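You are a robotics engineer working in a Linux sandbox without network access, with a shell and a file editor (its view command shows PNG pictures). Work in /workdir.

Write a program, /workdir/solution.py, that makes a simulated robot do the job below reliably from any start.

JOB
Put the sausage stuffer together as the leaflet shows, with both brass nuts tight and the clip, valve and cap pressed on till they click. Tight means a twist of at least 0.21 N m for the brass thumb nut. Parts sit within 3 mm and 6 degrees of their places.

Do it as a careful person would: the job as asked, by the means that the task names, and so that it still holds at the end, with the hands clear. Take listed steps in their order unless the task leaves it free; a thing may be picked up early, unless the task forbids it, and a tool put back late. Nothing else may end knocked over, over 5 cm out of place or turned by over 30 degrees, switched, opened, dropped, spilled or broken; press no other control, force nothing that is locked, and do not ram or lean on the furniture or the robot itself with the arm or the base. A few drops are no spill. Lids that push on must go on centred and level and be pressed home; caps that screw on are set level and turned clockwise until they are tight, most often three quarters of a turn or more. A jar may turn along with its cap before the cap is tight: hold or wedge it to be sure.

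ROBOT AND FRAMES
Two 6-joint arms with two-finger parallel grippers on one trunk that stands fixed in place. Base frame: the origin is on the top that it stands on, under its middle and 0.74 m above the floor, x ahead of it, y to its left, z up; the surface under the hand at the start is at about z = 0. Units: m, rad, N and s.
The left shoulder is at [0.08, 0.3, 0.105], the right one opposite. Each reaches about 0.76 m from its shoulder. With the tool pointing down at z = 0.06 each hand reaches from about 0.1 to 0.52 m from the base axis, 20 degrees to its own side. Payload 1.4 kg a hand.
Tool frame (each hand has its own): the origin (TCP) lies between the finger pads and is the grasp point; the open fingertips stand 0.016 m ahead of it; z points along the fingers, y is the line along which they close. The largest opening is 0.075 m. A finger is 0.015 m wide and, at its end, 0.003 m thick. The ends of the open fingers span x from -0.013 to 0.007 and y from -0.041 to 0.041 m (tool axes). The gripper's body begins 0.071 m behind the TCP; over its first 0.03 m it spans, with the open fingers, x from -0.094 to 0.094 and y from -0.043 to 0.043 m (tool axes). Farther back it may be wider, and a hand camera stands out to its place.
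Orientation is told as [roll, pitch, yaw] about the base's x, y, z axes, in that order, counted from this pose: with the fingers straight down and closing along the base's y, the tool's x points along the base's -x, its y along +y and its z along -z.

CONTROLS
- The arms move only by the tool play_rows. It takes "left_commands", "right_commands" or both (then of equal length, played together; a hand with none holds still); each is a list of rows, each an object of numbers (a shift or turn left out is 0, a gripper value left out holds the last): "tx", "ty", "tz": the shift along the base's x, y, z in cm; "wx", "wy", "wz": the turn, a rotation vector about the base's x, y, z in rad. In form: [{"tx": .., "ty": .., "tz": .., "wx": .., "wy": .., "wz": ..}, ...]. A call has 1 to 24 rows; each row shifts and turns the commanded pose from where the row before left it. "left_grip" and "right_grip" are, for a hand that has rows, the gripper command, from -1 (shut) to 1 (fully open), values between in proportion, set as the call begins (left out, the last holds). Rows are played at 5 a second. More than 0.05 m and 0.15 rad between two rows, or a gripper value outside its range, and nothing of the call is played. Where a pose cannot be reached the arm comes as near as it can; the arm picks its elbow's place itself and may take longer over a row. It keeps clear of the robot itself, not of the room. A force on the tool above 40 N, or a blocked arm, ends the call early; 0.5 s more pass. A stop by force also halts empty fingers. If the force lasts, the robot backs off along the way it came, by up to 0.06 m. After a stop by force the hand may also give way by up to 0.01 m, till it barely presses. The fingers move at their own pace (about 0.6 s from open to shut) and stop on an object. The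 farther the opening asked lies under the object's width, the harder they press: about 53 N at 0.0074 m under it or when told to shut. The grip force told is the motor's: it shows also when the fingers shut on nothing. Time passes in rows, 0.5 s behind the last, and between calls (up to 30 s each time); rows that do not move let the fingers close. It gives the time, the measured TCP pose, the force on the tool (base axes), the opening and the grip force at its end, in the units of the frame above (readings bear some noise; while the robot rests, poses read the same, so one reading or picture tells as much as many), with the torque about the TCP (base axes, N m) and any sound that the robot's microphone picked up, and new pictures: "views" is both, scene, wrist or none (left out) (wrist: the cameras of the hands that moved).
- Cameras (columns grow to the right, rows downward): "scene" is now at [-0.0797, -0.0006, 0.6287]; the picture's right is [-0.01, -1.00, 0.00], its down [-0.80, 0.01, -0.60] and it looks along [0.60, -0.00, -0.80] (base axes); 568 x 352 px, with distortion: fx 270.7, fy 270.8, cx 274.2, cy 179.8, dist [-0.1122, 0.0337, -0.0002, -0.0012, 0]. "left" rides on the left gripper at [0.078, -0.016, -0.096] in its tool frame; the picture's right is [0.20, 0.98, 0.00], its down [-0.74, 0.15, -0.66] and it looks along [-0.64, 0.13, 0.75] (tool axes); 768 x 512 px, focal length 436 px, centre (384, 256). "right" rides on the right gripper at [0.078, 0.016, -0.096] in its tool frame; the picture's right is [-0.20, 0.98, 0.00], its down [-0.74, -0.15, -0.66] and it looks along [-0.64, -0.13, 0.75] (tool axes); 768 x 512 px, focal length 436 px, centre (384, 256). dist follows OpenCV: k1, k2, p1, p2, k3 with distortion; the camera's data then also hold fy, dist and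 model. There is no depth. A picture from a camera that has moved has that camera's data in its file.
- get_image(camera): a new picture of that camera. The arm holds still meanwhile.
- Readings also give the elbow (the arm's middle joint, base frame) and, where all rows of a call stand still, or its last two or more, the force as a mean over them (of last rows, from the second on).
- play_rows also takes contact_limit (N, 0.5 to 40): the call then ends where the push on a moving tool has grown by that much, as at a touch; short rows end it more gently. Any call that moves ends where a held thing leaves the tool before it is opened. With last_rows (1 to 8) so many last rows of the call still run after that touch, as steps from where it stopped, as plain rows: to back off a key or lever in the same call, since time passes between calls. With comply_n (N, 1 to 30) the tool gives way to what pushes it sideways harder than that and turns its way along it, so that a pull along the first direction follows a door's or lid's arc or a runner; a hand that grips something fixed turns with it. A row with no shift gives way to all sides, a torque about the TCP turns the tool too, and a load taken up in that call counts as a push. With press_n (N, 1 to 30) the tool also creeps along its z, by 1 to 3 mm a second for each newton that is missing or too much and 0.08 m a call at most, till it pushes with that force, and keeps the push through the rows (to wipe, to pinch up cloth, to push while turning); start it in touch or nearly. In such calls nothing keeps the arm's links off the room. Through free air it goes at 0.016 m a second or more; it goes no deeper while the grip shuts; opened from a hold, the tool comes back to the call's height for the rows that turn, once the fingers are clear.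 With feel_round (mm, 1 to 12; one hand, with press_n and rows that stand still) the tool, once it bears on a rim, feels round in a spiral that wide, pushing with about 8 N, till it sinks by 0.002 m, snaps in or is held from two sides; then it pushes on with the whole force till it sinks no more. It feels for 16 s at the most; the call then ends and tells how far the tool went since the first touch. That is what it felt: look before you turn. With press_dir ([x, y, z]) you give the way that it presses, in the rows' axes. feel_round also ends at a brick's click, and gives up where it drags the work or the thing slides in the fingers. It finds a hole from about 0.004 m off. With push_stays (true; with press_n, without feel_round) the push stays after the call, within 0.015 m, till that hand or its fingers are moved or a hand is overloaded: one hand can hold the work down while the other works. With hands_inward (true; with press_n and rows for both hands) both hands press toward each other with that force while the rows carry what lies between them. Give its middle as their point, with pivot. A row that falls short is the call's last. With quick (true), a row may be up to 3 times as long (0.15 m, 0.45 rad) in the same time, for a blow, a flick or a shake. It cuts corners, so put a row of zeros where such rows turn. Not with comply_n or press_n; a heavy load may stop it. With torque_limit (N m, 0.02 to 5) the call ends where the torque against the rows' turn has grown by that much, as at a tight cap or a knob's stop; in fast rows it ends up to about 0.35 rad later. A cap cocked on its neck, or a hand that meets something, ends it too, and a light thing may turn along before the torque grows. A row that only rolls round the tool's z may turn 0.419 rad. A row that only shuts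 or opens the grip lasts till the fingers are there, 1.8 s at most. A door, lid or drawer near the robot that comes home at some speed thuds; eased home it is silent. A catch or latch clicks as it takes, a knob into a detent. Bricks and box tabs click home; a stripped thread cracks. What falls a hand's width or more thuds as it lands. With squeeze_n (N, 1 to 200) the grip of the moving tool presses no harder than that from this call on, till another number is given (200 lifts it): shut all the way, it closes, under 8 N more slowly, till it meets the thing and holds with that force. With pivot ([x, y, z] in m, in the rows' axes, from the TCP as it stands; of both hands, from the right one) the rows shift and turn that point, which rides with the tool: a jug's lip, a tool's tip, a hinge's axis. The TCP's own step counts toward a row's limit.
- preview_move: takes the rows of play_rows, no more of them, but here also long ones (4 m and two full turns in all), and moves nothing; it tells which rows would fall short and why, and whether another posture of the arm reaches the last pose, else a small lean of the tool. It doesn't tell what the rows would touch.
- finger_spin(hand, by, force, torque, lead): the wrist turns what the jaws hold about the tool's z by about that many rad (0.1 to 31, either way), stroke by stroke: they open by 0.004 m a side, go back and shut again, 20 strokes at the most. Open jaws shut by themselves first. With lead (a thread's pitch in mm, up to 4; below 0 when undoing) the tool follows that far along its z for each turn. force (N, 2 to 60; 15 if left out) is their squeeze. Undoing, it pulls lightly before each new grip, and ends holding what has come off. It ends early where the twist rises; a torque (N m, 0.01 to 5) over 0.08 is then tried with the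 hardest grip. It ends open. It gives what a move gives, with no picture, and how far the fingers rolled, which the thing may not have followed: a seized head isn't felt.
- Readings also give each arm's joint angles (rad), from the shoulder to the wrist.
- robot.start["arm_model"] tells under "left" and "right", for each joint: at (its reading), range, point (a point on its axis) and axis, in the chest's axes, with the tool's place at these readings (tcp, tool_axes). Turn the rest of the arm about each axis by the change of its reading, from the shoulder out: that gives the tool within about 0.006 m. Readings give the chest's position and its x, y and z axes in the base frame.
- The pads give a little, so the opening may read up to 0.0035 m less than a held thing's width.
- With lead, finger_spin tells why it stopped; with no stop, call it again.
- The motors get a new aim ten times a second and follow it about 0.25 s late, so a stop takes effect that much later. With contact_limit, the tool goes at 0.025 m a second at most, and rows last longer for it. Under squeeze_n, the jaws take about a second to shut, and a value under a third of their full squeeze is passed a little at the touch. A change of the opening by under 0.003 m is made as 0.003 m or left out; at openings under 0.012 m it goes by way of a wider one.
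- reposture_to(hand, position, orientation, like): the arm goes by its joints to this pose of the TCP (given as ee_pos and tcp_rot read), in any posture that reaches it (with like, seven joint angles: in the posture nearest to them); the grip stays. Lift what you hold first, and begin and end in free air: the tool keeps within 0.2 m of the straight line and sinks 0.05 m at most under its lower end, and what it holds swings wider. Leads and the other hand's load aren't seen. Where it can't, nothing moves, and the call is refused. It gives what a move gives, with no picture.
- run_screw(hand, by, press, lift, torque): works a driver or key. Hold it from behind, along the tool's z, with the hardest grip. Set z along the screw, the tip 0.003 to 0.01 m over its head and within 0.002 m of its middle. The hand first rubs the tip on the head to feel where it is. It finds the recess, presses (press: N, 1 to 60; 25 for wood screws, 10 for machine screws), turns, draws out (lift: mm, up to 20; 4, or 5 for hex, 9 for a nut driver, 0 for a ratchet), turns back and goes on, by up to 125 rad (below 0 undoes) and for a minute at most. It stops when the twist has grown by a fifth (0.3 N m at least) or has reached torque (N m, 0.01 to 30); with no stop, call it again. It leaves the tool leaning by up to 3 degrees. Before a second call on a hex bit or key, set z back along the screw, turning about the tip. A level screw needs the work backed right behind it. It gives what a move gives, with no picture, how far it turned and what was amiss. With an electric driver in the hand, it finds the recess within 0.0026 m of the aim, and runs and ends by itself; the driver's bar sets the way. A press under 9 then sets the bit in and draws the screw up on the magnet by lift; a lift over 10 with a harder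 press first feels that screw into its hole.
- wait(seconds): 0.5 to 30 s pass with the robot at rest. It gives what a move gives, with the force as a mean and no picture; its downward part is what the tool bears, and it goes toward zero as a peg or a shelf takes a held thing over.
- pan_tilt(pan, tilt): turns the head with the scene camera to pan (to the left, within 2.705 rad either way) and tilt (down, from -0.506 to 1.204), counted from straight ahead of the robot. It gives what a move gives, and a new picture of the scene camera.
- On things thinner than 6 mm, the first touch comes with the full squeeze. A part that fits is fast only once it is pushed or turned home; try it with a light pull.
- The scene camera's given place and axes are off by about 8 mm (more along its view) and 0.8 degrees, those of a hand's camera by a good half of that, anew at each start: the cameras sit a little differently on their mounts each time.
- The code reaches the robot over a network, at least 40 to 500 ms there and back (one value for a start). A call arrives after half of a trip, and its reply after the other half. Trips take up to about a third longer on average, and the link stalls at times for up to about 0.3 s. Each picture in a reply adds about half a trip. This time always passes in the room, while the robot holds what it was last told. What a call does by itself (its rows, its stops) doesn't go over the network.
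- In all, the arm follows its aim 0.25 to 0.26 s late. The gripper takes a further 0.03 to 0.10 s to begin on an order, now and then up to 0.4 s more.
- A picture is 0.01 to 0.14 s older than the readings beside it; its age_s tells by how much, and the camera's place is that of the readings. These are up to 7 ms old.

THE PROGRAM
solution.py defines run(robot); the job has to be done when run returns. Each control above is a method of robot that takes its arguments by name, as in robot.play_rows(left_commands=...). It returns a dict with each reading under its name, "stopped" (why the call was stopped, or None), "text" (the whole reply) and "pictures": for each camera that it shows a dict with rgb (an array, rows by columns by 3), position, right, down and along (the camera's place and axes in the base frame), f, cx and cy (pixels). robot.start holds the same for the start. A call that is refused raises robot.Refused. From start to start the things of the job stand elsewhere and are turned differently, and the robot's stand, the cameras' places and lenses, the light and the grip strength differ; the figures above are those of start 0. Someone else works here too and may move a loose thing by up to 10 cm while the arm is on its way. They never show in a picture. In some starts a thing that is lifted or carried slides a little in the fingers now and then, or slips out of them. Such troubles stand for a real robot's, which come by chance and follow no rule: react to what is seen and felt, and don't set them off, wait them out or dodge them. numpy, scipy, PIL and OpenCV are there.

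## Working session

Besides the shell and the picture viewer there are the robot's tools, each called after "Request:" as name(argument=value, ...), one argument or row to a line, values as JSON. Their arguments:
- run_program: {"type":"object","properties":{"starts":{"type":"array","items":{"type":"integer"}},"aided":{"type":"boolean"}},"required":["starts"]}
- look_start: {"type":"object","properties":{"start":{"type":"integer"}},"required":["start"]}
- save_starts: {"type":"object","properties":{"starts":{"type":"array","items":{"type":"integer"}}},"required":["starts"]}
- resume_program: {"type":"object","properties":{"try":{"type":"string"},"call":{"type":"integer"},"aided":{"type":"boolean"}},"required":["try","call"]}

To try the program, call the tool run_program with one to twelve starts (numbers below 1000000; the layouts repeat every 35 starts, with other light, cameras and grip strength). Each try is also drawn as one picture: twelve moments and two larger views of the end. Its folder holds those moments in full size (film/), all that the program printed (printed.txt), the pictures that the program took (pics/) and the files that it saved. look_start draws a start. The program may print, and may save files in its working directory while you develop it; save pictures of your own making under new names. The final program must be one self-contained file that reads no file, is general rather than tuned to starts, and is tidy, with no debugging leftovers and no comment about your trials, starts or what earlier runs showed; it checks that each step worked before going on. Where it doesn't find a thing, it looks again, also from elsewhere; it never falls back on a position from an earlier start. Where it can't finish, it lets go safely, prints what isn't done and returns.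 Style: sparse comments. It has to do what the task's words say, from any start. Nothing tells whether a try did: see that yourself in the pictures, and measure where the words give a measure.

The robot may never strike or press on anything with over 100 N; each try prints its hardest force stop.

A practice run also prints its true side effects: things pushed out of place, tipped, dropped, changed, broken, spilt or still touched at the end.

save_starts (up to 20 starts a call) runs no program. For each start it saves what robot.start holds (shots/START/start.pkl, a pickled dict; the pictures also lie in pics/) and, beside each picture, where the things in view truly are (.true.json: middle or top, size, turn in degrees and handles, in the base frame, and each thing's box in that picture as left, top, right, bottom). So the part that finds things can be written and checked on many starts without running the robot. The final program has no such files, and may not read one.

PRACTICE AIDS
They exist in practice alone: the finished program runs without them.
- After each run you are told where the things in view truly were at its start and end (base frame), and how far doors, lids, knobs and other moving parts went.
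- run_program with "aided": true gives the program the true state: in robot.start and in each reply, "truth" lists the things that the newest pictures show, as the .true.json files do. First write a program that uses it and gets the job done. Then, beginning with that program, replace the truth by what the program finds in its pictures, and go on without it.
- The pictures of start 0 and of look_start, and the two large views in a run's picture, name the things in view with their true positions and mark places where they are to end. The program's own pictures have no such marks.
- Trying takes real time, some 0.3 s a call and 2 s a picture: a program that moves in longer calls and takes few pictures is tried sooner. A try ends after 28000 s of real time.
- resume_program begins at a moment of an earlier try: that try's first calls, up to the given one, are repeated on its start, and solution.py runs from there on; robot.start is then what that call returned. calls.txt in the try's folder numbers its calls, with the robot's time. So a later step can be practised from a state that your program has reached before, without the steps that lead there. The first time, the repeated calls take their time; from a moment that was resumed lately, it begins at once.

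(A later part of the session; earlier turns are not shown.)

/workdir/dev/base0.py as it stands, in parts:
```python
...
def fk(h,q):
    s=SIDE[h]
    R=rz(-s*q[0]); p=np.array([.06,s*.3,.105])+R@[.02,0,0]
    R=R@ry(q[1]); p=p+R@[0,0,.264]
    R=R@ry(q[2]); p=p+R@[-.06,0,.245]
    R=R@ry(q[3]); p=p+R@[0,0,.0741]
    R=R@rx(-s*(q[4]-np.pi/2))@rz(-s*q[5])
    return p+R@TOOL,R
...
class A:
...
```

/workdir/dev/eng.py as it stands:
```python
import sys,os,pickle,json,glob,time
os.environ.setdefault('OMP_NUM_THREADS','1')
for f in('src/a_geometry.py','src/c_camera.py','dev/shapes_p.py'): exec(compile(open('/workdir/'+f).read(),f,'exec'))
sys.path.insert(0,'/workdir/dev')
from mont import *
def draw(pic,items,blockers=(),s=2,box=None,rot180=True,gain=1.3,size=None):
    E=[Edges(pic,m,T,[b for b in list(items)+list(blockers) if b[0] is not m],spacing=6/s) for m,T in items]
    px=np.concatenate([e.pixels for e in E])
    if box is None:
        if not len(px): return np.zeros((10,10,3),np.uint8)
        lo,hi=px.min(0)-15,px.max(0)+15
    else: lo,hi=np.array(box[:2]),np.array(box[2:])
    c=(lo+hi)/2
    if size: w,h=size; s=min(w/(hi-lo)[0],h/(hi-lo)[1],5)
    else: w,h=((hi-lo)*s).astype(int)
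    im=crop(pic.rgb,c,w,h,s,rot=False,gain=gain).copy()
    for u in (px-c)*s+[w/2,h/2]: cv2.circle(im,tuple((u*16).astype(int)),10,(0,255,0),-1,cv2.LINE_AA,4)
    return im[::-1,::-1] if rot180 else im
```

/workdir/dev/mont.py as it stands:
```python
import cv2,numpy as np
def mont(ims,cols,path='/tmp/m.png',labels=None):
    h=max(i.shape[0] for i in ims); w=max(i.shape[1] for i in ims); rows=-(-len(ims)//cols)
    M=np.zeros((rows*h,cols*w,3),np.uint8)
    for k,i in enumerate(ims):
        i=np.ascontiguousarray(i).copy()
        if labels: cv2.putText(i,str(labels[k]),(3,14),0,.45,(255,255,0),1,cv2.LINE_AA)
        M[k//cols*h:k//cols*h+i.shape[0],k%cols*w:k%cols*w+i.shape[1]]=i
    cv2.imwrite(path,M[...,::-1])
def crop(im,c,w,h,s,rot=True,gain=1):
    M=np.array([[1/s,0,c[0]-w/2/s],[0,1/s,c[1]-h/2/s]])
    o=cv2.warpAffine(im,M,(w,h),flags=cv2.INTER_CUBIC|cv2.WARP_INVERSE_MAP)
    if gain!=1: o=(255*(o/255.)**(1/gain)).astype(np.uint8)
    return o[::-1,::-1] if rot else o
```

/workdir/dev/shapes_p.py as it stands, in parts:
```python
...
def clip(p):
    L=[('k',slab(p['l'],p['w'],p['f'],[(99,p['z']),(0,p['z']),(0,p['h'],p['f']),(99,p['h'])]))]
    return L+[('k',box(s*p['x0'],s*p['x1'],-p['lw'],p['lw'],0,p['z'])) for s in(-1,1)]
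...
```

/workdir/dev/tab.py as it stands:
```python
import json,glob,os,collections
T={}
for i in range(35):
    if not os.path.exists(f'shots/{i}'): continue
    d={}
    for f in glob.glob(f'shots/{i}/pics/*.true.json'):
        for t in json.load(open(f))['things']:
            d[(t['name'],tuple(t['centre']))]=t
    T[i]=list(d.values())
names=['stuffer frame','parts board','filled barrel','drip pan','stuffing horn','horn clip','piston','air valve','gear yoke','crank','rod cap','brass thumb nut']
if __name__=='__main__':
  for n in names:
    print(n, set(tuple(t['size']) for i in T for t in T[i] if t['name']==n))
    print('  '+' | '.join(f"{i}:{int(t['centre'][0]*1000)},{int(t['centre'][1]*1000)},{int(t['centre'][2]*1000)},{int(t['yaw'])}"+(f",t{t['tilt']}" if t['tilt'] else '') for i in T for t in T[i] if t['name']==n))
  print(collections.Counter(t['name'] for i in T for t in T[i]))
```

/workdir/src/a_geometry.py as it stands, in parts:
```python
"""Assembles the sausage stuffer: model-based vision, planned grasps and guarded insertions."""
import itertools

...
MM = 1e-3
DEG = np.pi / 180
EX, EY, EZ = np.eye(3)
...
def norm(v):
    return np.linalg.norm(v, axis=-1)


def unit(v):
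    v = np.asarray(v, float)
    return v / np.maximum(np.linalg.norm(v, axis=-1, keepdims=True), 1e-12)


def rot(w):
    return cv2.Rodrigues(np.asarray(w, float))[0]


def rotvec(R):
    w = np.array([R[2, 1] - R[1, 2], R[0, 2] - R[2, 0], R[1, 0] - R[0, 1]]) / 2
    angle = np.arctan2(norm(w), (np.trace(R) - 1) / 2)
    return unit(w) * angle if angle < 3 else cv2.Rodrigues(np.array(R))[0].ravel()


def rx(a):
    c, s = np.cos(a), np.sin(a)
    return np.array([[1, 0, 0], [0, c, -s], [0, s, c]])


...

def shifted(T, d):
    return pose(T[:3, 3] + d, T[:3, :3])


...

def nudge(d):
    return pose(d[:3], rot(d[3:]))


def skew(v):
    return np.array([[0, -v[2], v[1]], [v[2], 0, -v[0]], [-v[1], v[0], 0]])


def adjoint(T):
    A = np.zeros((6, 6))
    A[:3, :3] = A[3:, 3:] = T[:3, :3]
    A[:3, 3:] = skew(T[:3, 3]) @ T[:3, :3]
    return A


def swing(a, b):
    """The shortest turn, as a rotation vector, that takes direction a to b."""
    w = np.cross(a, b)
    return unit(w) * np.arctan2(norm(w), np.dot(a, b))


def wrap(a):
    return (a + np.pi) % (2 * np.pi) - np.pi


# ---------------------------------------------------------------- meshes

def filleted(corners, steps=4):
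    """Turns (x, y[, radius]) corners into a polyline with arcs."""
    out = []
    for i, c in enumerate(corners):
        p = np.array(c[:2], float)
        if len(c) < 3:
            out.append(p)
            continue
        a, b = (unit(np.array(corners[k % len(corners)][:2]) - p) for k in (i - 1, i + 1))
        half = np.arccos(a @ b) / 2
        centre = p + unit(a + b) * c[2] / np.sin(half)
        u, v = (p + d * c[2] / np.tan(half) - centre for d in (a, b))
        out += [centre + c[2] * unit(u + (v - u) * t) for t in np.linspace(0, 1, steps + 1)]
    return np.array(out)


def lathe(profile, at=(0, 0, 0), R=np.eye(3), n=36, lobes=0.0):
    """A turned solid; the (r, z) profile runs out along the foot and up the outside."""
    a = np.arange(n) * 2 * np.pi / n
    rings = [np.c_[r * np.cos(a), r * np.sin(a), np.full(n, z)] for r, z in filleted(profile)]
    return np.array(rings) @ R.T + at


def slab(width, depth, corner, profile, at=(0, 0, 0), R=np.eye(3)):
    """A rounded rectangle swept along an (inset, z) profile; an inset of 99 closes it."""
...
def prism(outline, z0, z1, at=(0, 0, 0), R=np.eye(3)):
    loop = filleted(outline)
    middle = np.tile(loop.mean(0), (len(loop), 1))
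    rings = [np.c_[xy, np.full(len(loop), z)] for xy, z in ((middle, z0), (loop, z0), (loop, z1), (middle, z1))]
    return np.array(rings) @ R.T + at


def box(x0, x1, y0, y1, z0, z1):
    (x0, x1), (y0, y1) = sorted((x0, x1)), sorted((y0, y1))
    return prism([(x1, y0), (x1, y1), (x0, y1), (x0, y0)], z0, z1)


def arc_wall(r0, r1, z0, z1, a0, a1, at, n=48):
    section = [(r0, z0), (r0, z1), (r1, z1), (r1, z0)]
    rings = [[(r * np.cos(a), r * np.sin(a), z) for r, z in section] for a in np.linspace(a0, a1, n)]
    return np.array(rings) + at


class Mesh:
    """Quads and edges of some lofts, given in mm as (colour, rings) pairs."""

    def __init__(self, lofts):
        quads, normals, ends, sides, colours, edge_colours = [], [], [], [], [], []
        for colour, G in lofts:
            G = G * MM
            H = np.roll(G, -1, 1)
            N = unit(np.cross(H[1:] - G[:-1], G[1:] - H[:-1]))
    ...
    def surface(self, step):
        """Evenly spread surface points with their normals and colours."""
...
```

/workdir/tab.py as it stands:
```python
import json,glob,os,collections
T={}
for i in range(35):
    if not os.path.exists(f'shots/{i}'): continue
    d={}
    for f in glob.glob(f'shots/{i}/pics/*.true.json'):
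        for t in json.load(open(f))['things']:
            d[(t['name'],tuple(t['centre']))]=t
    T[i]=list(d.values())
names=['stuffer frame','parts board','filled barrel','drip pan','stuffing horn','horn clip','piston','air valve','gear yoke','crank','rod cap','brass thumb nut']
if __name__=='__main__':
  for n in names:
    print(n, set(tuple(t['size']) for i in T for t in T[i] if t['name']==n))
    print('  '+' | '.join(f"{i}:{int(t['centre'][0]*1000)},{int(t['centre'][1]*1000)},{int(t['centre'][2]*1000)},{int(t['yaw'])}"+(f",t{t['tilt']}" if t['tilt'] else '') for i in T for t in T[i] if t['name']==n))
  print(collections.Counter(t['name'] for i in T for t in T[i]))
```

View /tmp/m.png

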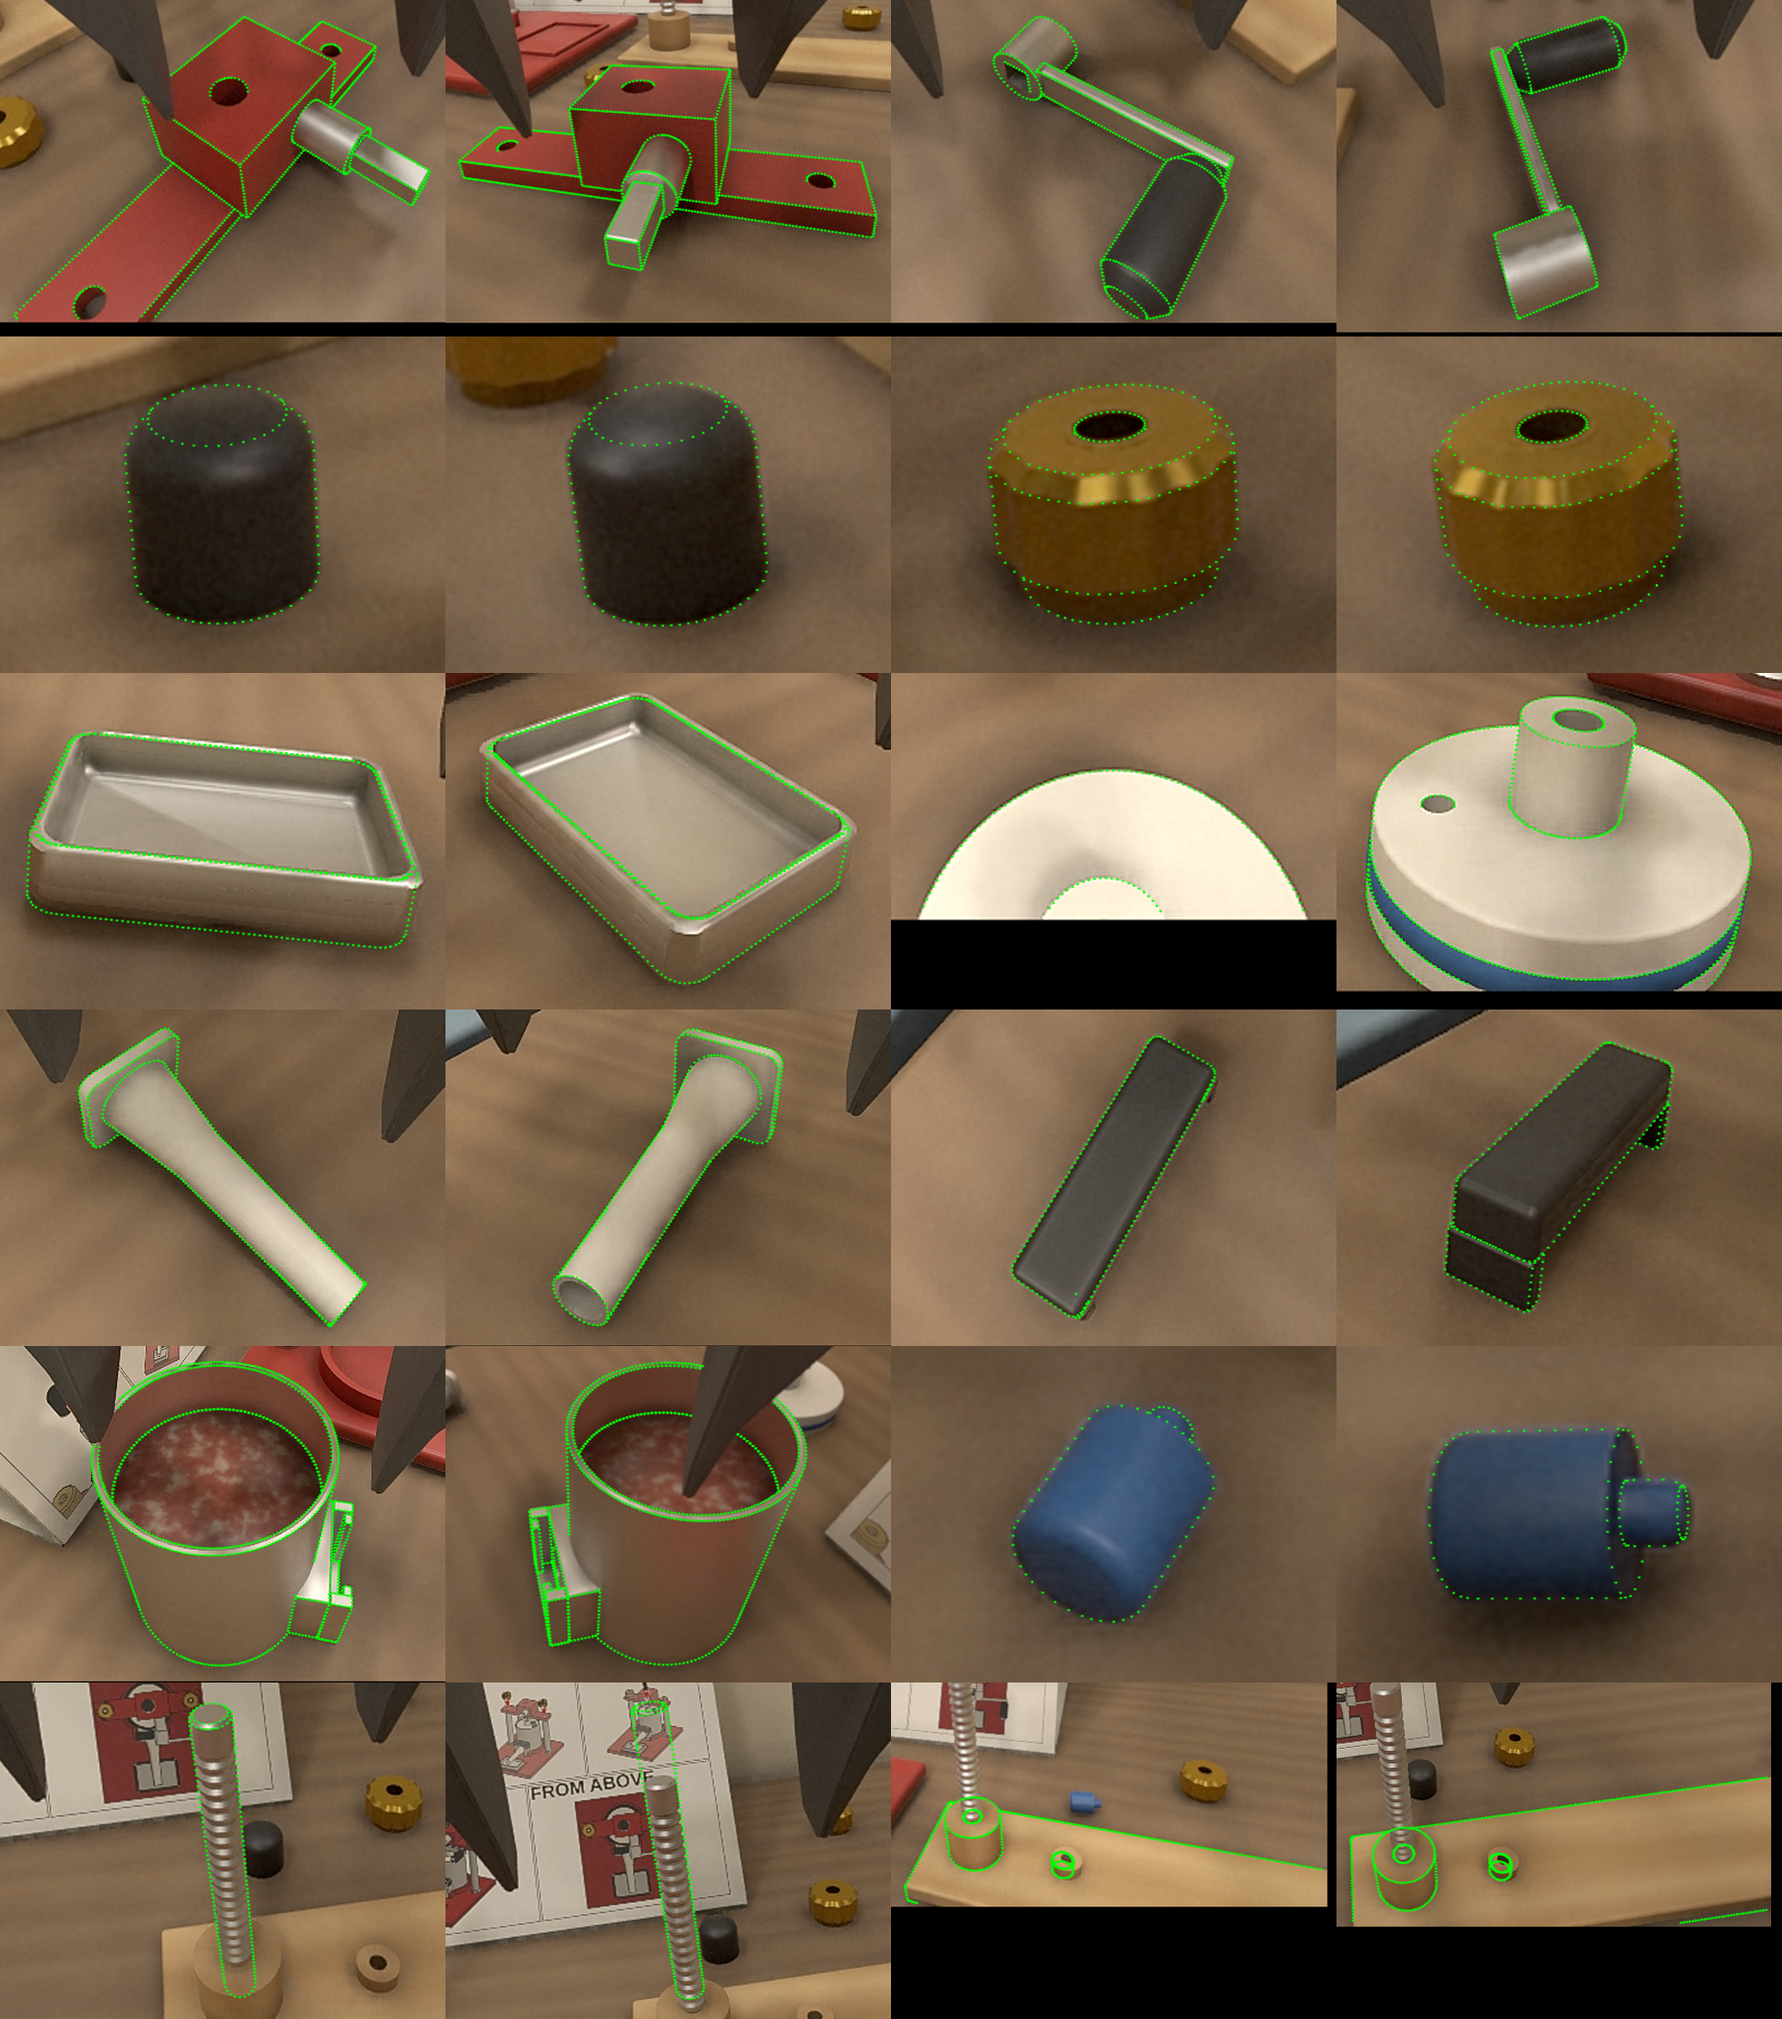

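```bash
cd /workdir; python3 dev/fit_kin.py | sed -n '/== all/,$p'; grep -h -o '"name": "leaflet"[^}]*}' shots/*/pics/*.true.json runs/*/pics/*.json 2>/dev/null | head -5; grep -l leaflet -r runs --include=*.json --include=*.txt | head; python3 - <<'E'
import pickle,glob
for f in glob.glob('runs/*/log.pkl'):
    S=set()
    for n,k,r in pickle.load(open(f,'rb')):
        for t in (r.get('truth') or {}).get('things',[]):
            if 'leaflet' in t['name']: S.add(str({k:v for k,v in t.items() if k!='box'}))
    print(f,S)
E
```

```text
== all
12 l res [0.67 0.36 0.51 0.09 0.05 0.14] fr [ 1.65  4.74 -0.02] dq [-0.43  0.08  0.48 -1.3  -0.99 -0.64] mount [-0.48  1.86 -2.53] 
        sag [ 0.    0.03 -0.03 -0.   -0.14  0.  ] dir [-0.11 -0.04 -0.06 -0.03 -0.11 -0.09] sgn [-0.    0.01  0.03  0.17 -0.01  0.  ]
12 r res [0.39 0.23 0.37 0.03 0.04 0.17] fr [0.04 2.87 0.32] dq [ 0.05 -0.38  0.12 -1.52 -0.19 -2.65] mount [ 0.52  1.93 -2.04] 
        sag [-0.    0.06  0.11  0.29 -0.11  0.  ] dir [-0.09 -0.05  0.03  0.01 -0.08 -0.05] sgn [ 0.   -0.02  0.01  0.07  0.08  0.  ]
27 l res [0.34 0.55 0.29 0.11 0.07 0.19] fr [-0.05 -0.66 -0.04] dq [-0.35 -0.22 -3.1  -0.11 -0.49 -2.58] mount [-0.84  1.19 -5.22] 
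        sag [ 0.    0.06  0.71  0.13 -0.84  0.  ] dir [-0.12 -0.09 -0.02  0.04 -0.02 -0.16] sgn [ 0.    0.26 -0.12  0.12  0.09  0.  ]
27 r res [0.55 0.31 0.25 0.1  0.06 0.14] fr [ 9.19 -0.92 -0.52] dq [-0.23 -0.11 -2.05  2.35  1.28  0.47] mount [ 0.58  1.31 -1.07] 
        sag [-0.    0.03  0.63  0.01  0.25  0.  ] dir [-0.04 -0.05 -0.06 -0.02 -0.06 -0.05] sgn [ 0.   -0.01 -0.1   0.1   0.43  0.  ]Traceback (most recent call last):
  File "<stdin>", line 5, in <module>
AttributeError: 'list' object has no attribute 'get'
```

```bash
cd /workdir; python3 - <<'E'
import pickle,glob,json
for f in glob.glob('runs/*/log.pkl'):
    S=set()
    for n,k,r in pickle.load(open(f,'rb')):
        T=r.get('truth') or []
        T=T['things'] if isinstance(T,dict) else T
        for t in T:
            t=t if isinstance(t,dict) else {}
            if 'leaflet' in t.get('name',''): S.add(str({k:v for k,v in t.items() if k!='box'}))
    print(f,S)
import sys; sys.path.insert(0,'dev')
import tab,collections
print(collections.Counter(t['name'] for i in tab.T for t in tab.T[i]))
s=pickle.load(open('shots/9/start.pkl','rb')); print({k:v for k,v in s['pictures']['scene'].items() if k!='rgb'}); print(s.keys())
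print([ (t['name'],t['centre'],t['yaw']) for t in tab.T[9]])
E
```

```text
runs/007_start27/log.pkl set()
runs/006_start9/log.pkl {"{'name': 'leaflet', 'centre': [0.645, -0.103, 0.133], 'size': [0.42, 0.193, 0.265], 'yaw': -92.0, 'tilt': 0, 'foot_top_z': [0.0, 0.265]}"}Traceback (most recent call last):
  File "<stdin>", line 4, in <module>
ValueError: too many values to unpack (expected 3)
```

View /workdir/runs/011_start12/film.png

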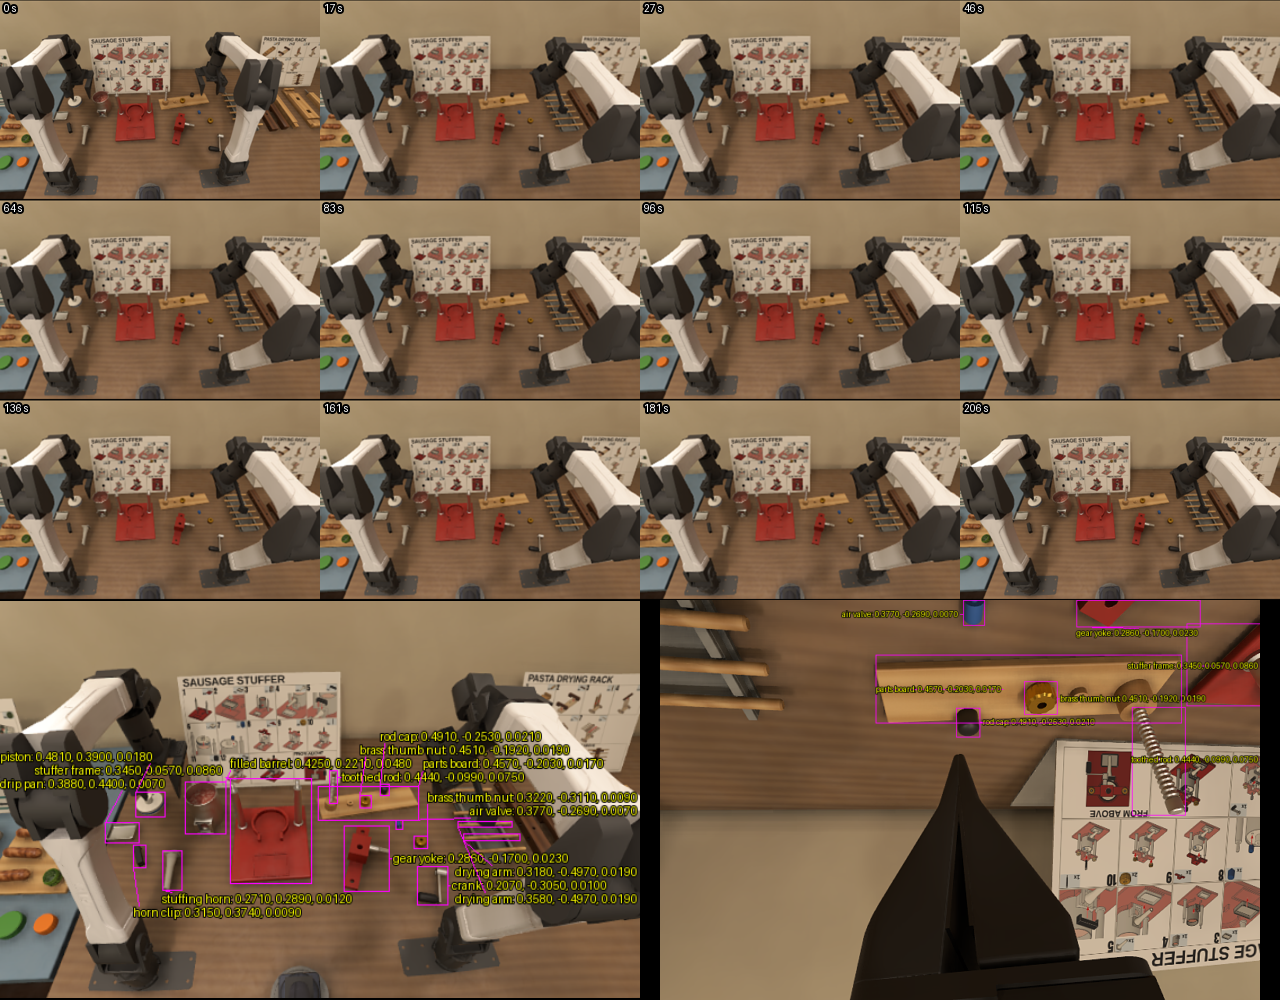

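```bash
cd /workdir; mkdir -p dev/old; cp src/a_geometry.py src/c_camera.py dev/old/; sed -i "s#'src/a_geometry.py','src/c_camera.py'#'dev/old/a_geometry.py','dev/old/c_camera.py'#" dev/eng.py
python3 - <<'E'
s=open('src/a_geometry.py').read()
a=s.index('def rx(a):'); b=s.index('def shifted(')
s=s[:a]+'''def about_axis(k, angle):
    i, j = (k + 1) % 3, (k + 2) % 3
    R = np.zeros(np.shape(angle) + (3, 3))
    R[..., k, k] = 1
    R[..., i, i] = R[..., j, j] = np.cos(angle)
    R[..., j, i] = np.sin(angle)
    R[..., i, j] = -R[..., j, i]
    return R


rx, ry, rz = (functools.partial(about_axis, k) for k in range(3))


def pose(p=(0, 0, 0), R=np.eye(3)):
    T = np.zeros(np.broadcast_shapes(np.shape(p)[:-1], np.shape(R)[:-2]) + (4, 4))
    T[..., :3, :3], T[..., :3, 3], T[..., 3, 3] = R, p, 1
    return T


def inv(T):
    return np.linalg.inv(T)


def apply(T, points):
    return np.asarray(points) @ T[:3, :3].T + T[:3, 3]


'''+s[b:]
s=s.replace('import itertools','import functools\nimport itertools')
s=s.replace('''    return pose(T[:3, 3] + d, T[:3, :3])''','''    return pose(T[..., :3, 3] + d, T[..., :3, :3])''')
a=s.index('def nudge(d):'); b=s.index('def adjoint(')
s=s[:a]+'''def skew(v):
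    return np.array([[0, -v[2], v[1]], [v[2], 0, -v[0]], [-v[1], v[0], 0]])


def arc_factor(w):
    angle, W = max(norm(w), 1e-4), skew(w)
    return np.eye(3) + (1 - np.cos(angle)) / angle ** 2 * W + (angle - np.sin(angle)) / angle ** 3 * W @ W


def nudge(twist):
    return pose(arc_factor(twist[3:]) @ twist[:3], rot(twist[3:]))


def twist_between(A, B):
    """The twist, in A's axes, for which A @ nudge(twist) is B."""
    D = inv(A) @ B
    w = rotvec(D[:3, :3])
    return np.r_[np.linalg.solve(arc_factor(w), D[:3, 3]), w]


def blend(A, B, t):
    R = rot(t * rotvec(B[:3, :3] @ A[:3, :3].T)) @ A[:3, :3]
    return pose(A[:3, 3] + t * (B[:3, 3] - A[:3, 3]), R)


def line(A, B, step, turn=0.08):
    """Poses from just after A up to B."""
    count = max(norm(B[:3, 3] - A[:3, 3]) / step, norm(twist_between(A, B)[3:]) / turn, 1)
    return [blend(A, B, t) for t in np.linspace(0, 1, int(np.ceil(count)) + 1)[1:]]


def spread(shift, turn):
    """Covariance of a twist from deviations in mm and degrees."""
    return np.diag(np.r_[np.broadcast_to(shift, 3) * MM, np.broadcast_to(turn, 3) * DEG] ** 2)


'''+s[b:]
s=s.replace("n=36, lobes=0.0)","n=36)")
a=s.index('def arc_wall('); b=s.index('class Mesh')
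s=s[:a]+s[b:]
open('src/a_geometry.py','w').write(s)
E
cat > src/b_shapes.py <<'E'


# ---------------------------------------------------------------- parts

RED, STEEL, MEAT, WHITE, BLUE, BRASS, BLACK, WOOD, PAPER, TABLE, HOLE = range(11)
FRONT = rx(np.pi / 2)
UPRIGHT, ON_SIDE, UPSIDE_DOWN = np.eye(3), rx(np.pi / 2), rx(np.pi)
ALL_ROUND = rz(np.arange(24) * 15 * DEG)
HALF_TURN = rz(np.array([0, np.pi]))
VENT = np.array([24.4, 0, 18])


class Shape:
    """A part's looks and bulk, the turns that leave it alike, how it can lie and where it can be pinched."""

    def __init__(self, lofts, alike=(UPRIGHT,), rests=(UPRIGHT,), sites=()):
        self.mesh = Mesh(lofts)
        self.alike, self.round, self.sites = pose(R=np.array(alike)), len(alike) > 4, sites
        self.rests = [pose(-(self.mesh.vertices @ R[2]).min() * EZ, R) for R in rests]
        self.cell = np.clip(self.mesh.radius / 30, 2.5 * MM, 6 * MM)
        skin = self.mesh.surface(self.cell / 2.5)[0]
        self.tree, self.corner = cKDTree(skin), skin.min(0) - 0.08
        empty = np.ones(np.ceil((skin.max(0) + 0.08 - self.corner) / self.cell).astype(int), bool)
        empty[tuple(((skin - self.corner) / self.cell).astype(int).T)] = False
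        self.field = (ndimage.distance_transform_edt(empty) * self.cell).astype(np.float32)
        self.cloud = self.mesh.surface(np.clip(self.mesh.radius / 10, 3 * MM, 8 * MM))[0]
        self.patches = self.mesh.surface(self.mesh.radius / 12)

    def distance(self, points):
        cells = np.clip(((points - self.corner) / self.cell).astype(int), 0, np.array(self.field.shape) - 1)
        d = self.field[cells[..., 0], cells[..., 1], cells[..., 2]]
        near = d < 2.1 * self.cell
        d[near] = self.tree.query(points[near])[0]
        return d


def frame_shape():
    ring = [[(r * np.cos(a), r * np.sin(a), z) for r, z in ((39.7, 14), (39.7, 25.8), (46, 25.8), (46, 14))]
            for a in np.linspace(-54.6, 234.6, 56) * DEG]
    rim = [[(x * (37.1 + out), y * (26.3 + out) - 115, z) for x, y in ((1, -1), (1, 1), (-1, 1), (-1, -1))]
           for out, z in ((3.3, 14), (3.3, 17.2), (0, 17.2), (0, 14))]
    post = [(12, 14), (12, 17.8), (9, 20.1), (9, 144), (3.7, 144), (3.7, 170), (2.5, 171.3), (0, 171.3)]
    lofts = [(RED, slab(179.7, 209.6, 4.1, [(120, 1.4), (0, 1.4, 4.2), (0, 14, 4.2), (120, 14)], at=(0, -45, 0))),
             (RED, np.array(ring)), (RED, np.array(rim))]
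    for s in (-1, 1):
        lofts += [(RED, box(s * 23.5, s * 29.8, -51.7, -34.3, 14, 27.4)), (STEEL, lathe(post, at=(s * 70, 0, 0)))]
    return Shape(lofts)


def barrel_shape():
    lofts = [(STEEL, lathe([(0, 0), (39.5, 0), (39.5, 95), (37.3, 95), (37.3, 71)], n=72)),
             (MEAT, lathe([(37.3, 71), (0, 71)], n=72)),
             (STEEL, box(-22, 22, -45.4, -33, 1.5, 38.9)), (STEEL, box(-22, 22, -53.4, -45.4, 1.5, 3.5))]
    for s in (-1, 1):
        lofts += [(STEEL, box(s * 18, s * 22.1, -53.4, -45.4, 3.5, 39)),
                  (STEEL, box(s * 13.5, s * 18, -53.4, -50.6, 3.5, 37))]
    return Shape(lofts, sites=[(R @ (38.4, 0, 85), R @ EX, 2.2, 0) for R in ALL_ROUND])


def horn_shape():
    flange = prism([(16.9 * x, 16.9 * y, 4.5) for x, y in ((1, -1), (1, 1), (-1, 1), (-1, -1))], 0, 4, R=FRONT)
    tube = lathe([(12.6, 4), (8.05, 32.5), (6.6, 86), (5.4, 86), (5.4, 60)], R=FRONT)
    return Shape([(WHITE, flange), (WHITE, tube)], ry(np.arange(4) * np.pi / 2), (rx(7.2 * DEG), rx(-np.pi / 2)),
                 [((0, -24, 0), EX, 21, 0), ((0, -33, 0), EX, 18.5, 0.3), ((0, -44, 0), EX, 16, 0.8)])


def clip_shape():
    lofts = [(BLACK, slab(52, 14.6, 1.9, [(99, 8.9), (0, 8.9), (0, 17.7, 1.9), (99, 17.7)]))]
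    lofts += [(BLACK, box(s * 22.7, s * 26, -7.15, 7.15, 0, 8.9)) for s in (-1, 1)]
    return Shape(lofts, HALF_TURN, (UPRIGHT, ON_SIDE, UPSIDE_DOWN), [((0, 0, 11), EX, 52, 0)])


def piston_shape():
    return Shape([(WHITE, lathe([(0, 0), (36, 0, 1.5), (36, 6)], n=64)), (BLUE, lathe([(36, 6), (36, 11)], n=64)),
                  (WHITE, lathe([(36, 11), (36, 18, 1), (11, 18)], n=64)),
                  (WHITE, lathe([(11, 18), (11, 36), (4.9, 36), (4.9, 18)])),
                  (HOLE, lathe([(3.05, 0), (3.05, -18)], at=VENT, n=20))],
                 sites=[((0, 0, 28), R @ EX, 22, 0) for R in ALL_ROUND[:12]])


def yoke_shape():
    lofts = [(RED, box(-86, 86, -15.9, 15.9, 0.3, 9.7)), (RED, box(-19.8, 33.8, -21.9, 21.9, 10, 45)),
             (STEEL, lathe([(9, 22), (9, 43.9), (0, 43.9)], at=(16, 0, 28.2), R=FRONT)),
             (STEEL, box(11.4, 20.6, -67.9, -43.9, 23.6, 32.8))]
    lofts += [(HOLE, lathe([(r, z), (r, 0)], at=(x, 0, 0), n=24))
              for x, r, z in ((-70, 4.9, 9.7), (70, 4.9, 9.7), (0, 6.5, 45))]
    return Shape(lofts, sites=[((7, -3, 33), EX, 53.6, 0), ((-7, 0, 35), EY, 43.8, 0.4)])


def crank_shape():
    socket = [[(5.3 * x, y, 5.3 * z) for x, z in ((1, -1), (1, 1), (-1, 1), (-1, -1))] for y in (0, -21.8)]
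    grip = [(0, 19.6), (6, 19.6), (9.8, 25), (10.2, 60), (6, 64.4), (0, 64.4)]
    return Shape([(STEEL, lathe([(0, 0), (10.9, 0), (10.9, 21.8), (0, 21.8)], R=FRONT)), (HOLE, np.array(socket)),
                  (STEEL, box(8, 77, -19.6, -15.5, -6.5, 6.5)), (BLACK, lathe(grip, at=(70, 0, 0), R=FRONT))],
                 rests=(UPRIGHT, ry(np.pi)),
                 sites=[((x, -17.6, 0), EY, 4.2, cost) for x, cost in ((30, 0), (40, 0.3))]
                 + [((70, -40, 0), EX, 20, 2)])


def rod_shape():
    profile = [(0, 0), (4.4, 0), (4.4, 20), (5.7, 24), (5.7, 114), (6, 115), (6, 129, 1), (0, 129)]
    return Shape([(STEEL, lathe(profile, n=20))], ALL_ROUND, (ON_SIDE,), [((0, 0, 119), EX, 12, 0)])


def board_shape():
    return Shape([(WOOD, slab(270, 70, 2, [(150, 0), (0, 0), (0, 10, 1.5), (150, 10)])),
                  (WOOD, lathe([(15.9, 10), (15.9, 34), (5, 34), (5, 10)], at=(-105, 0, 0))),
                  (WOOD, lathe([(8, 10), (8, 17), (3, 17), (3, 10)], at=(-55, 0, 0)))])


@functools.lru_cache()
def shapes():
    lying = (UPRIGHT, ON_SIDE, UPSIDE_DOWN)
    pan = [(99, 0), (0, 0, 1.5), (0, 14, 0.8), (2.4, 14, 0.8), (2.4, 2, 1.5), (99, 2)]
    valve = [(0, -4.8), (2.2, -4.8), (2.75, -3.8), (2.75, 0), (7, 0), (7, 15.6, 1.9), (0, 15.6)]
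    nut = [(3.9, 0), (11, 0), (11, 5.1), (13.6, 5.1), (13.6, 15.6), (11.8, 18), (3.9, 18), (3.9, 0)]
    cap = [(6, 0), (11, 0), (11, 21, 5), (0, 21)]
    sheet = slab(420, 297, 1, [(250, -2), (0, -2), (0, 0), (250, 0)], at=rx(63 * DEG) @ (0, 148.5, 0), R=rx(63 * DEG))
    return dict(
        frame=frame_shape(), barrel=barrel_shape(), horn=horn_shape(), clip=clip_shape(), piston=piston_shape(),
        yoke=yoke_shape(), crank=crank_shape(), rod=rod_shape(), board=board_shape(), leaflet=Shape([(PAPER, sheet)]),
        pan=Shape([(STEEL, slab(72, 50, 5.5, pan))], HALF_TURN, sites=[((0, 0, 10), EY, 50, 0)]),
        valve=Shape([(BLUE, lathe(valve, n=24))], ALL_ROUND, lying[1:], [((0, 0, 9), EX, 14, 0)]),
        nut=Shape([(BRASS, lathe(nut))], ALL_ROUND, lying, [((0, 0, 11), EX, 27.4, 0)]),
        cap=Shape([(BLACK, lathe(cap))], ALL_ROUND, lying, [((0, 0, 10), EX, 22, 0)]))
E
cat > src/d_arm.py <<'E'


# ---------------------------------------------------------------- the arms' geometry

LOW = np.array([-2.583, -1.536, 0.035, -1.536, 0.035, -2.059])
HIGH = np.array([3.019, 2.059, 3.054, 1.536, 3.107, 2.059])
LINKS = np.array([[0.02, 0, 0], [0, 0, 0.264], [-0.06, 0, 0.245], [0, 0, 0.0741], [0, 0, 0], [0.044, 0, 0.1662]])
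FULL_OPENING = 0.075
# Cross-sections of a finger: z, back and front x, inner and outer offset from the pad (mm)
FINGER = np.array([(-59, -65.8, 8.9, 2.3, 24.6), (-13.8, -27.4, 8.1, 0, 6.4), (11.5, -9.7, 7.6, 0, 2.2),
                   (14, -3.1, 7.1, -0.5, 1.8)])


def shoulder(side):
    return np.array([0.06, 0.3 * side, 0.105])


def chain(side, q):
    """The joints' points (the last is the TCP), their axes and the tool's pose."""
    turns = (rz(-side * q[..., 0]), ry(q[..., 1]), ry(q[..., 2]), ry(q[..., 3]),
             rx(-side * (q[..., 4] - np.pi / 2)), rz(-side * q[..., 5]))
    R, points, axes = np.eye(3), [shoulder(side) + 0 * q[..., :1]], []
    for turn, link, axis in zip(turns, LINKS, (-side * EZ, EY, EY, EY, -side * EX, -side * EZ)):
        R = R @ turn
        axes.append(R @ axis)
        points.append(points[-1] + R @ link)
    return np.stack(points, -2), np.stack(axes, -2), pose(points[-1], R)


def forward(side, q):
    return chain(side, q)[2]


def inverse(side, T):
    """Joint angles for tool poses; NaN where out of reach."""
    w = T[..., :3, 3] - T[..., :3, :3] @ LINKS[5] - shoulder(side)
    heading = np.arctan2(w[..., 1], w[..., 0])
    M = rz(-heading) @ T[..., :3, :3]
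    pitch = np.arctan2(M[..., 0, 2], M[..., 2, 2]) % (2 * np.pi)
    u = norm(w[..., :2]) - LINKS[0, 0] - LINKS[3, 2] * np.sin(pitch)
    v = w[..., 2] - LINKS[3, 2] * np.cos(pitch)
    upper, fore = norm(LINKS[1:3])
    cosine = (u * u + v * v - upper ** 2 - fore ** 2) / (2 * upper * fore)
    bend = np.arccos(np.where(abs(cosine) < 0.985, cosine, np.nan))
    lift = np.arctan2(u, v) - np.arctan2(fore * np.sin(bend), upper + fore * cosine)
    elbow = bend + np.arctan2(-LINKS[2, 0], LINKS[2, 2])
    return np.stack([-side * heading, lift, elbow, pitch - lift - elbow,
                     np.pi / 2 + side * np.arcsin(np.clip(M[..., 1, 2], -1, 1)),
                     -side * np.arctan2(M[..., 1, 0], M[..., 1, 1])], -1)


def gravity_torques(points, axes):
    middles = (points[1:6] + points[2:7]) / 2
    moments = np.cross(middles[None] - points[:6, None], -9.81 * EZ) * np.array([1.47, 0.98, 0.47, 0.4, 0.6])[:, None]
    return (np.einsum('jkc,jc->jk', moments, axes) * np.triu(np.ones((6, 5)), -1)).sum(1)


def finger_lofts(opening, sections=FINGER):
    lofts = []
    for s in (-1, 1):
        pad = opening / MM / 2
        rings = [[(front, s * (pad + inner), z), (front, s * (pad + outer), z),
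                  (back, s * (pad + 0.4 * inner + 0.6 * outer), z), (back, s * (pad + inner), z)][::s]
                 for z, back, front, inner, outer in sections]
        lofts.append((BLACK, np.array(rings + [[np.mean(rings[-1], 0)] * 4])))
    return lofts


HAND_BODY = [(BLACK, box(-70, 10, -62, 62, -77, -54)), (BLACK, box(-94, -15, -43, 43, -101, -71)),
             (BLACK, lathe([(0, -200), (32, -200), (32, -77), (0, -77)], at=(-44, 0, 0), n=12))]


@functools.lru_cache(200)
def hand_mesh(opening_mm):
    return Mesh(finger_lofts(opening_mm * MM) + HAND_BODY)


@functools.lru_cache(200)
def hand_balls(opening_mm):
    """Balls (centre, radius) that cover a hand and its camera; they are finest at the fingertips."""
    sections = np.r_[FINGER[:2], [(10, -13, 7.5, 0, 3.2), (16, -8, 7, 0, 3)]]
    fingers = Mesh(finger_lofts(opening_mm * MM, sections))
    fine, coarse = fingers.surface(3.5 * MM)[0], fingers.surface(9 * MM)[0]
    groups = [(fine[fine[:, 2] > -0.012], 0), (coarse[coarse[:, 2] <= -0.012], 2 * MM),
              (Mesh(HAND_BODY).surface(20 * MM)[0], 7 * MM),
              ([(x, y, -0.1) for x in (0.02, 0.05, 0.078) for y in (-0.016, 0.016)], 20 * MM)]
    return np.concatenate([np.c_[p, np.full(len(p), r)] for p, r in groups])


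def link_balls(side, q):
    points = chain(side, q)[0]
    forearm = points[..., 2, :] + (rz(-side * q[..., 0]) @ ry(q[..., 1] + q[..., 2]))[..., 0] * LINKS[2, 0]
    spans = ((points[..., 1, :], points[..., 2, :], 0.05), (forearm, points[..., 3, :], 0.042),
             (points[..., 3, :], points[..., 4, :], 0.042))
    return np.stack([np.concatenate([a + (b - a) * t, r + 0 * a[..., :1]], -1)
                     for a, b, r in spans for t in np.linspace(0, 1, 6)], -2)


def placed_balls(T, balls):
    centres = balls[:, :3] @ np.swapaxes(T[..., :3, :3], -1, -2) + T[..., None, :3, 3]
    return np.concatenate([centres, np.broadcast_to(balls[:, 3:], centres[..., :1].shape)], -1)
E
cat > src/e_filter.py <<'E'


# ---------------------------------------------------------------- what is believed about the world

STATES = 190


class Guess:
    """A pose, with the derivative of its twist by the errors that the filter tracks."""

    def __init__(self, T, J=None):
        self.T, self.J = T, np.zeros((6, STATES)) if J is None else J

    def __matmul__(self, other):
        other = other if isinstance(other, Guess) else Guess(other)
        return Guess(self.T @ other.T, adjoint(inv(other.T)) @ self.J + other.J)

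    def inverse(self):
        return Guess(inv(self.T), -adjoint(self.T) @ self.J)


class Filter:
    """One Kalman filter over the arms' calibration and all poses."""

    def __init__(self):
        self.P, self.members, self.used = np.zeros((STATES, STATES)), [], 0

    def enrol(self, member, covariance):
        member.slot = slice(self.used, self.used + len(covariance))
        self.P[member.slot, member.slot] = covariance
        self.members.append(member)
        self.used = member.slot.stop

    def covariance(self, guess):
        return guess.J @ self.P @ guess.J.T

    def remap(self, slot, rows, noise):
        F = np.eye(STATES)
        F[slot] = rows
        self.P = F @ self.P @ F.T
        self.P[slot, slot] += noise

    def absorb(self, guess, information, pull):
        """Takes in a measurement of a guess's twist, given in information form."""
        cross = self.P @ guess.J.T
        gain = cross @ inv(np.eye(6) + information @ guess.J @ cross)
        self.P -= gain @ information @ cross.T
        self.P = (self.P + self.P.T) / 2
        step = gain @ pull
        for member in self.members:
            member.correct(step[member.slot])

    def tie(self, guess, T, covariance):
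        information = inv(covariance)
        self.absorb(guess, information, information @ twist_between(guess.T, T))


class Node:
    """An uncertain pose relative to a parent, or to the base frame."""

    def __init__(self, belief, T, covariance, parent=None):
        self.belief, self.local, self.parent = belief, T, parent
        belief.enrol(self, covariance)

    def correct(self, step):
        self.local = self.local @ nudge(step)

    def guess(self):
        own = Guess(self.local)
        own.J[:, self.slot] = np.eye(6)
        return self.parent.guess() @ own if self.parent else own

    @property
    def T(self):
        return self.parent.T @ self.local if self.parent else self.local

    def loosen(self, covariance):
        self.belief.P[self.slot, self.slot] += covariance

    def put(self, guess, covariance, parent=None):
        relative = parent.guess().inverse() @ guess if parent else guess
        self.belief.remap(self.slot, relative.J, covariance)
        self.local, self.parent = relative.T, parent

    def rides_on(self, other):
        return self is other or (isinstance(self.parent, Node) and self.parent.rides_on(other)) or self.parent is other


class Calibration:
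    """How an arm's true tool pose differs from its readings."""

    OFFSET, PLAY, SAG, BACKLASH, BUILD = slice(0, 6), slice(6, 12), slice(12, 18), slice(18, 24), slice(24, 36)
    PLAY_SIGMA = np.array([0.06, 0.07, 0.09, 0.12, 0.12, 0.15]) * DEG

    def __init__(self, belief, side, q):
        self.belief, self.side, self.q, self.slack, self.cached = belief, side, q, np.zeros(6), None
        self.values = np.r_[np.zeros(12), 0, 0.05, 0.3, 0.15, 0, 0, 0.08, 0.05, 0.03, 0.02, 0.07, 0.08, np.zeros(12)]
        self.values *= DEG
        belief.enrol(self, np.diag(np.r_[
            np.array([0.6, 0.6, 1.5, 2.2, 2.2, 2.2]) * DEG, self.PLAY_SIGMA,
            np.array([0, 0.05, 0.3, 0.25, 0.3, 0, 0.04, 0.04, 0.04, 0.04, 0.04, 0.04]) * DEG,
            np.array([3, 3, 2, 1.5, 1.5, 1.5, 1.5, 1.5]) * MM, np.array([0.3, 0.3, 0.4, 0.4]) * DEG] ** 2))

    def correct(self, step):
        self.values += step
        self.cached = None

    def slack_at(self, q):
        return np.clip(self.slack + (q - self.q) / (0.1 * DEG), -1, 1)

    def moved_to(self, q):
        self.shake(np.exp(-abs(q - self.q) / 0.3 - norm(q - self.q) / 1.5))
        self.slack, self.q = self.slack_at(q), q

    def shake(self, kept):
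        """Forgets part of the joints' play, which changes as they move or take a load."""
        slot = slice(self.slot.start + self.PLAY.start, self.slot.start + self.PLAY.stop)
        kept = np.broadcast_to(kept, 6)
        self.belief.remap(slot, np.eye(STATES)[slot] * kept[:, None], np.diag(self.PLAY_SIGMA ** 2 * (1 - kept ** 2)))
        self.values[self.PLAY] *= kept
        self.cached = None

    def evaluate(self, q):
        x, slack = self.values, self.slack_at(q)
        load = gravity_torques(*chain(self.side, q)[:2])
        points, axes, T = chain(self.side, q + x[self.OFFSET] + x[self.PLAY] + x[self.SAG] * load
                                - x[self.BACKLASH] * slack)
        shifts = [EX, EY, EZ, *unit(np.diff(points[1:4], axis=0)), *T[:3, :3].T]
        hinges = [*zip(points, axes), (points[0], EX), (points[0], EY), (points[5], T[:3, 0]), (points[5], T[:3, 1])]
        twists = adjoint(inv(T)) @ np.array([np.r_[np.cross(p, a), a] for p, a in hinges]
                                            + [np.r_[d, 0, 0, 0] for d in shifts]).T
        joints, build = twists[:, :6], np.c_[twists[:, 10:], twists[:, 6:10]]
        guess = Guess(T @ nudge(build @ x[self.BUILD]))
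        guess.J[:, self.slot] = np.c_[joints, joints, joints * load, -joints * slack, build]
        return guess

    def guess(self):
        self.cached = self.cached or self.evaluate(self.q)
        return self.cached

    @property
    def T(self):
        return self.guess().T

    def reading_for(self, T):
        wanted = inverse(self.side, T)
        q = wanted - self.values[self.OFFSET]
        for _ in range(3):
            if np.isfinite(q).all():
                q = q + wanted - inverse(self.side, self.evaluate(q).T)
        return q

    def room(self, q):
        """How far true joint angles are from the nearest limit; -1 where there are none."""
        q = q - self.values[self.OFFSET]
        return np.nan_to_num(np.minimum(q - LOW, HIGH - q).min(-1), nan=-1.0)
E
cat > dev/lib.py <<'E'
import sys,os,pickle,json,glob,time
os.environ.setdefault('OMP_NUM_THREADS','1'); os.environ.setdefault('OPENBLAS_NUM_THREADS','1')
for f in sorted(glob.glob('/workdir/src/*.py')): exec(compile(open(f).read(),f,'exec'))
sys.path.insert(0,'/workdir/dev')
from mont import *
np.set_printoptions(linewidth=200,suppress=True,precision=2)
E
python3 - <<'E'
exec(open('/workdir/dev/lib.py').read())
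import base0
t=time.time(); S=shapes(); print(time.time()-t,{k:(len(s.cloud),s.tree.n,len(s.patches[0])) for k,s in S.items()})
q=np.array([.3,.4,1.2,1.1,1.3,.5]); T=forward(-1,q); print(T[:3,3]-base0.fk('right',q)[0],inverse(-1,T)-q, len(hand_balls(30)))
F=Filter(); c=Calibration(F,-1,q); g=c.guess(); print(gravity_torques(*chain(-1,q)[:2]))
d=np.random.randn(36)*1e-3; c.correct(d); print(twist_between(g.T,c.T)*1e3,g.J[:,:36]@d*1e3); t=time.time(); print((c.reading_for(c.T)-q)*1e3,time.time()-t)
E
```

```text
1.139618158340454 {'frame': (1796, 25436, 564), 'barrel': (788, 48279, 1268), 'horn': (338, 8677, 464), 'clip': (352, 3353, 536), 'piston': (956, 14673, 1252), 'yoke': (362, 17259, 364), 'crank': (268, 8747, 404), 'rod': (80, 4804, 256), 'board': (736, 13800, 172), 'leaflet': (2766, 44334, 392), 'pan': (444, 13044, 728), 'valve': (96, 1076, 1040), 'nut': (364, 2836, 1928), 'cap': (196, 2116, 1308)}
[0. 0. 0.] [ 0. -0.  0.  0.  0.  0.] 618
[ 0.    8.43  5.22  0.48  0.17 -0.05]
[ -0.01   2.22  -9.94  -9.26 -13.13  -5.97] [  0.01   2.23  -9.97  -9.27 -13.13  -5.97]
[-1.99 -0.61  0.01  1.23 -0.02 -0.02] 0.00199127197265625
```

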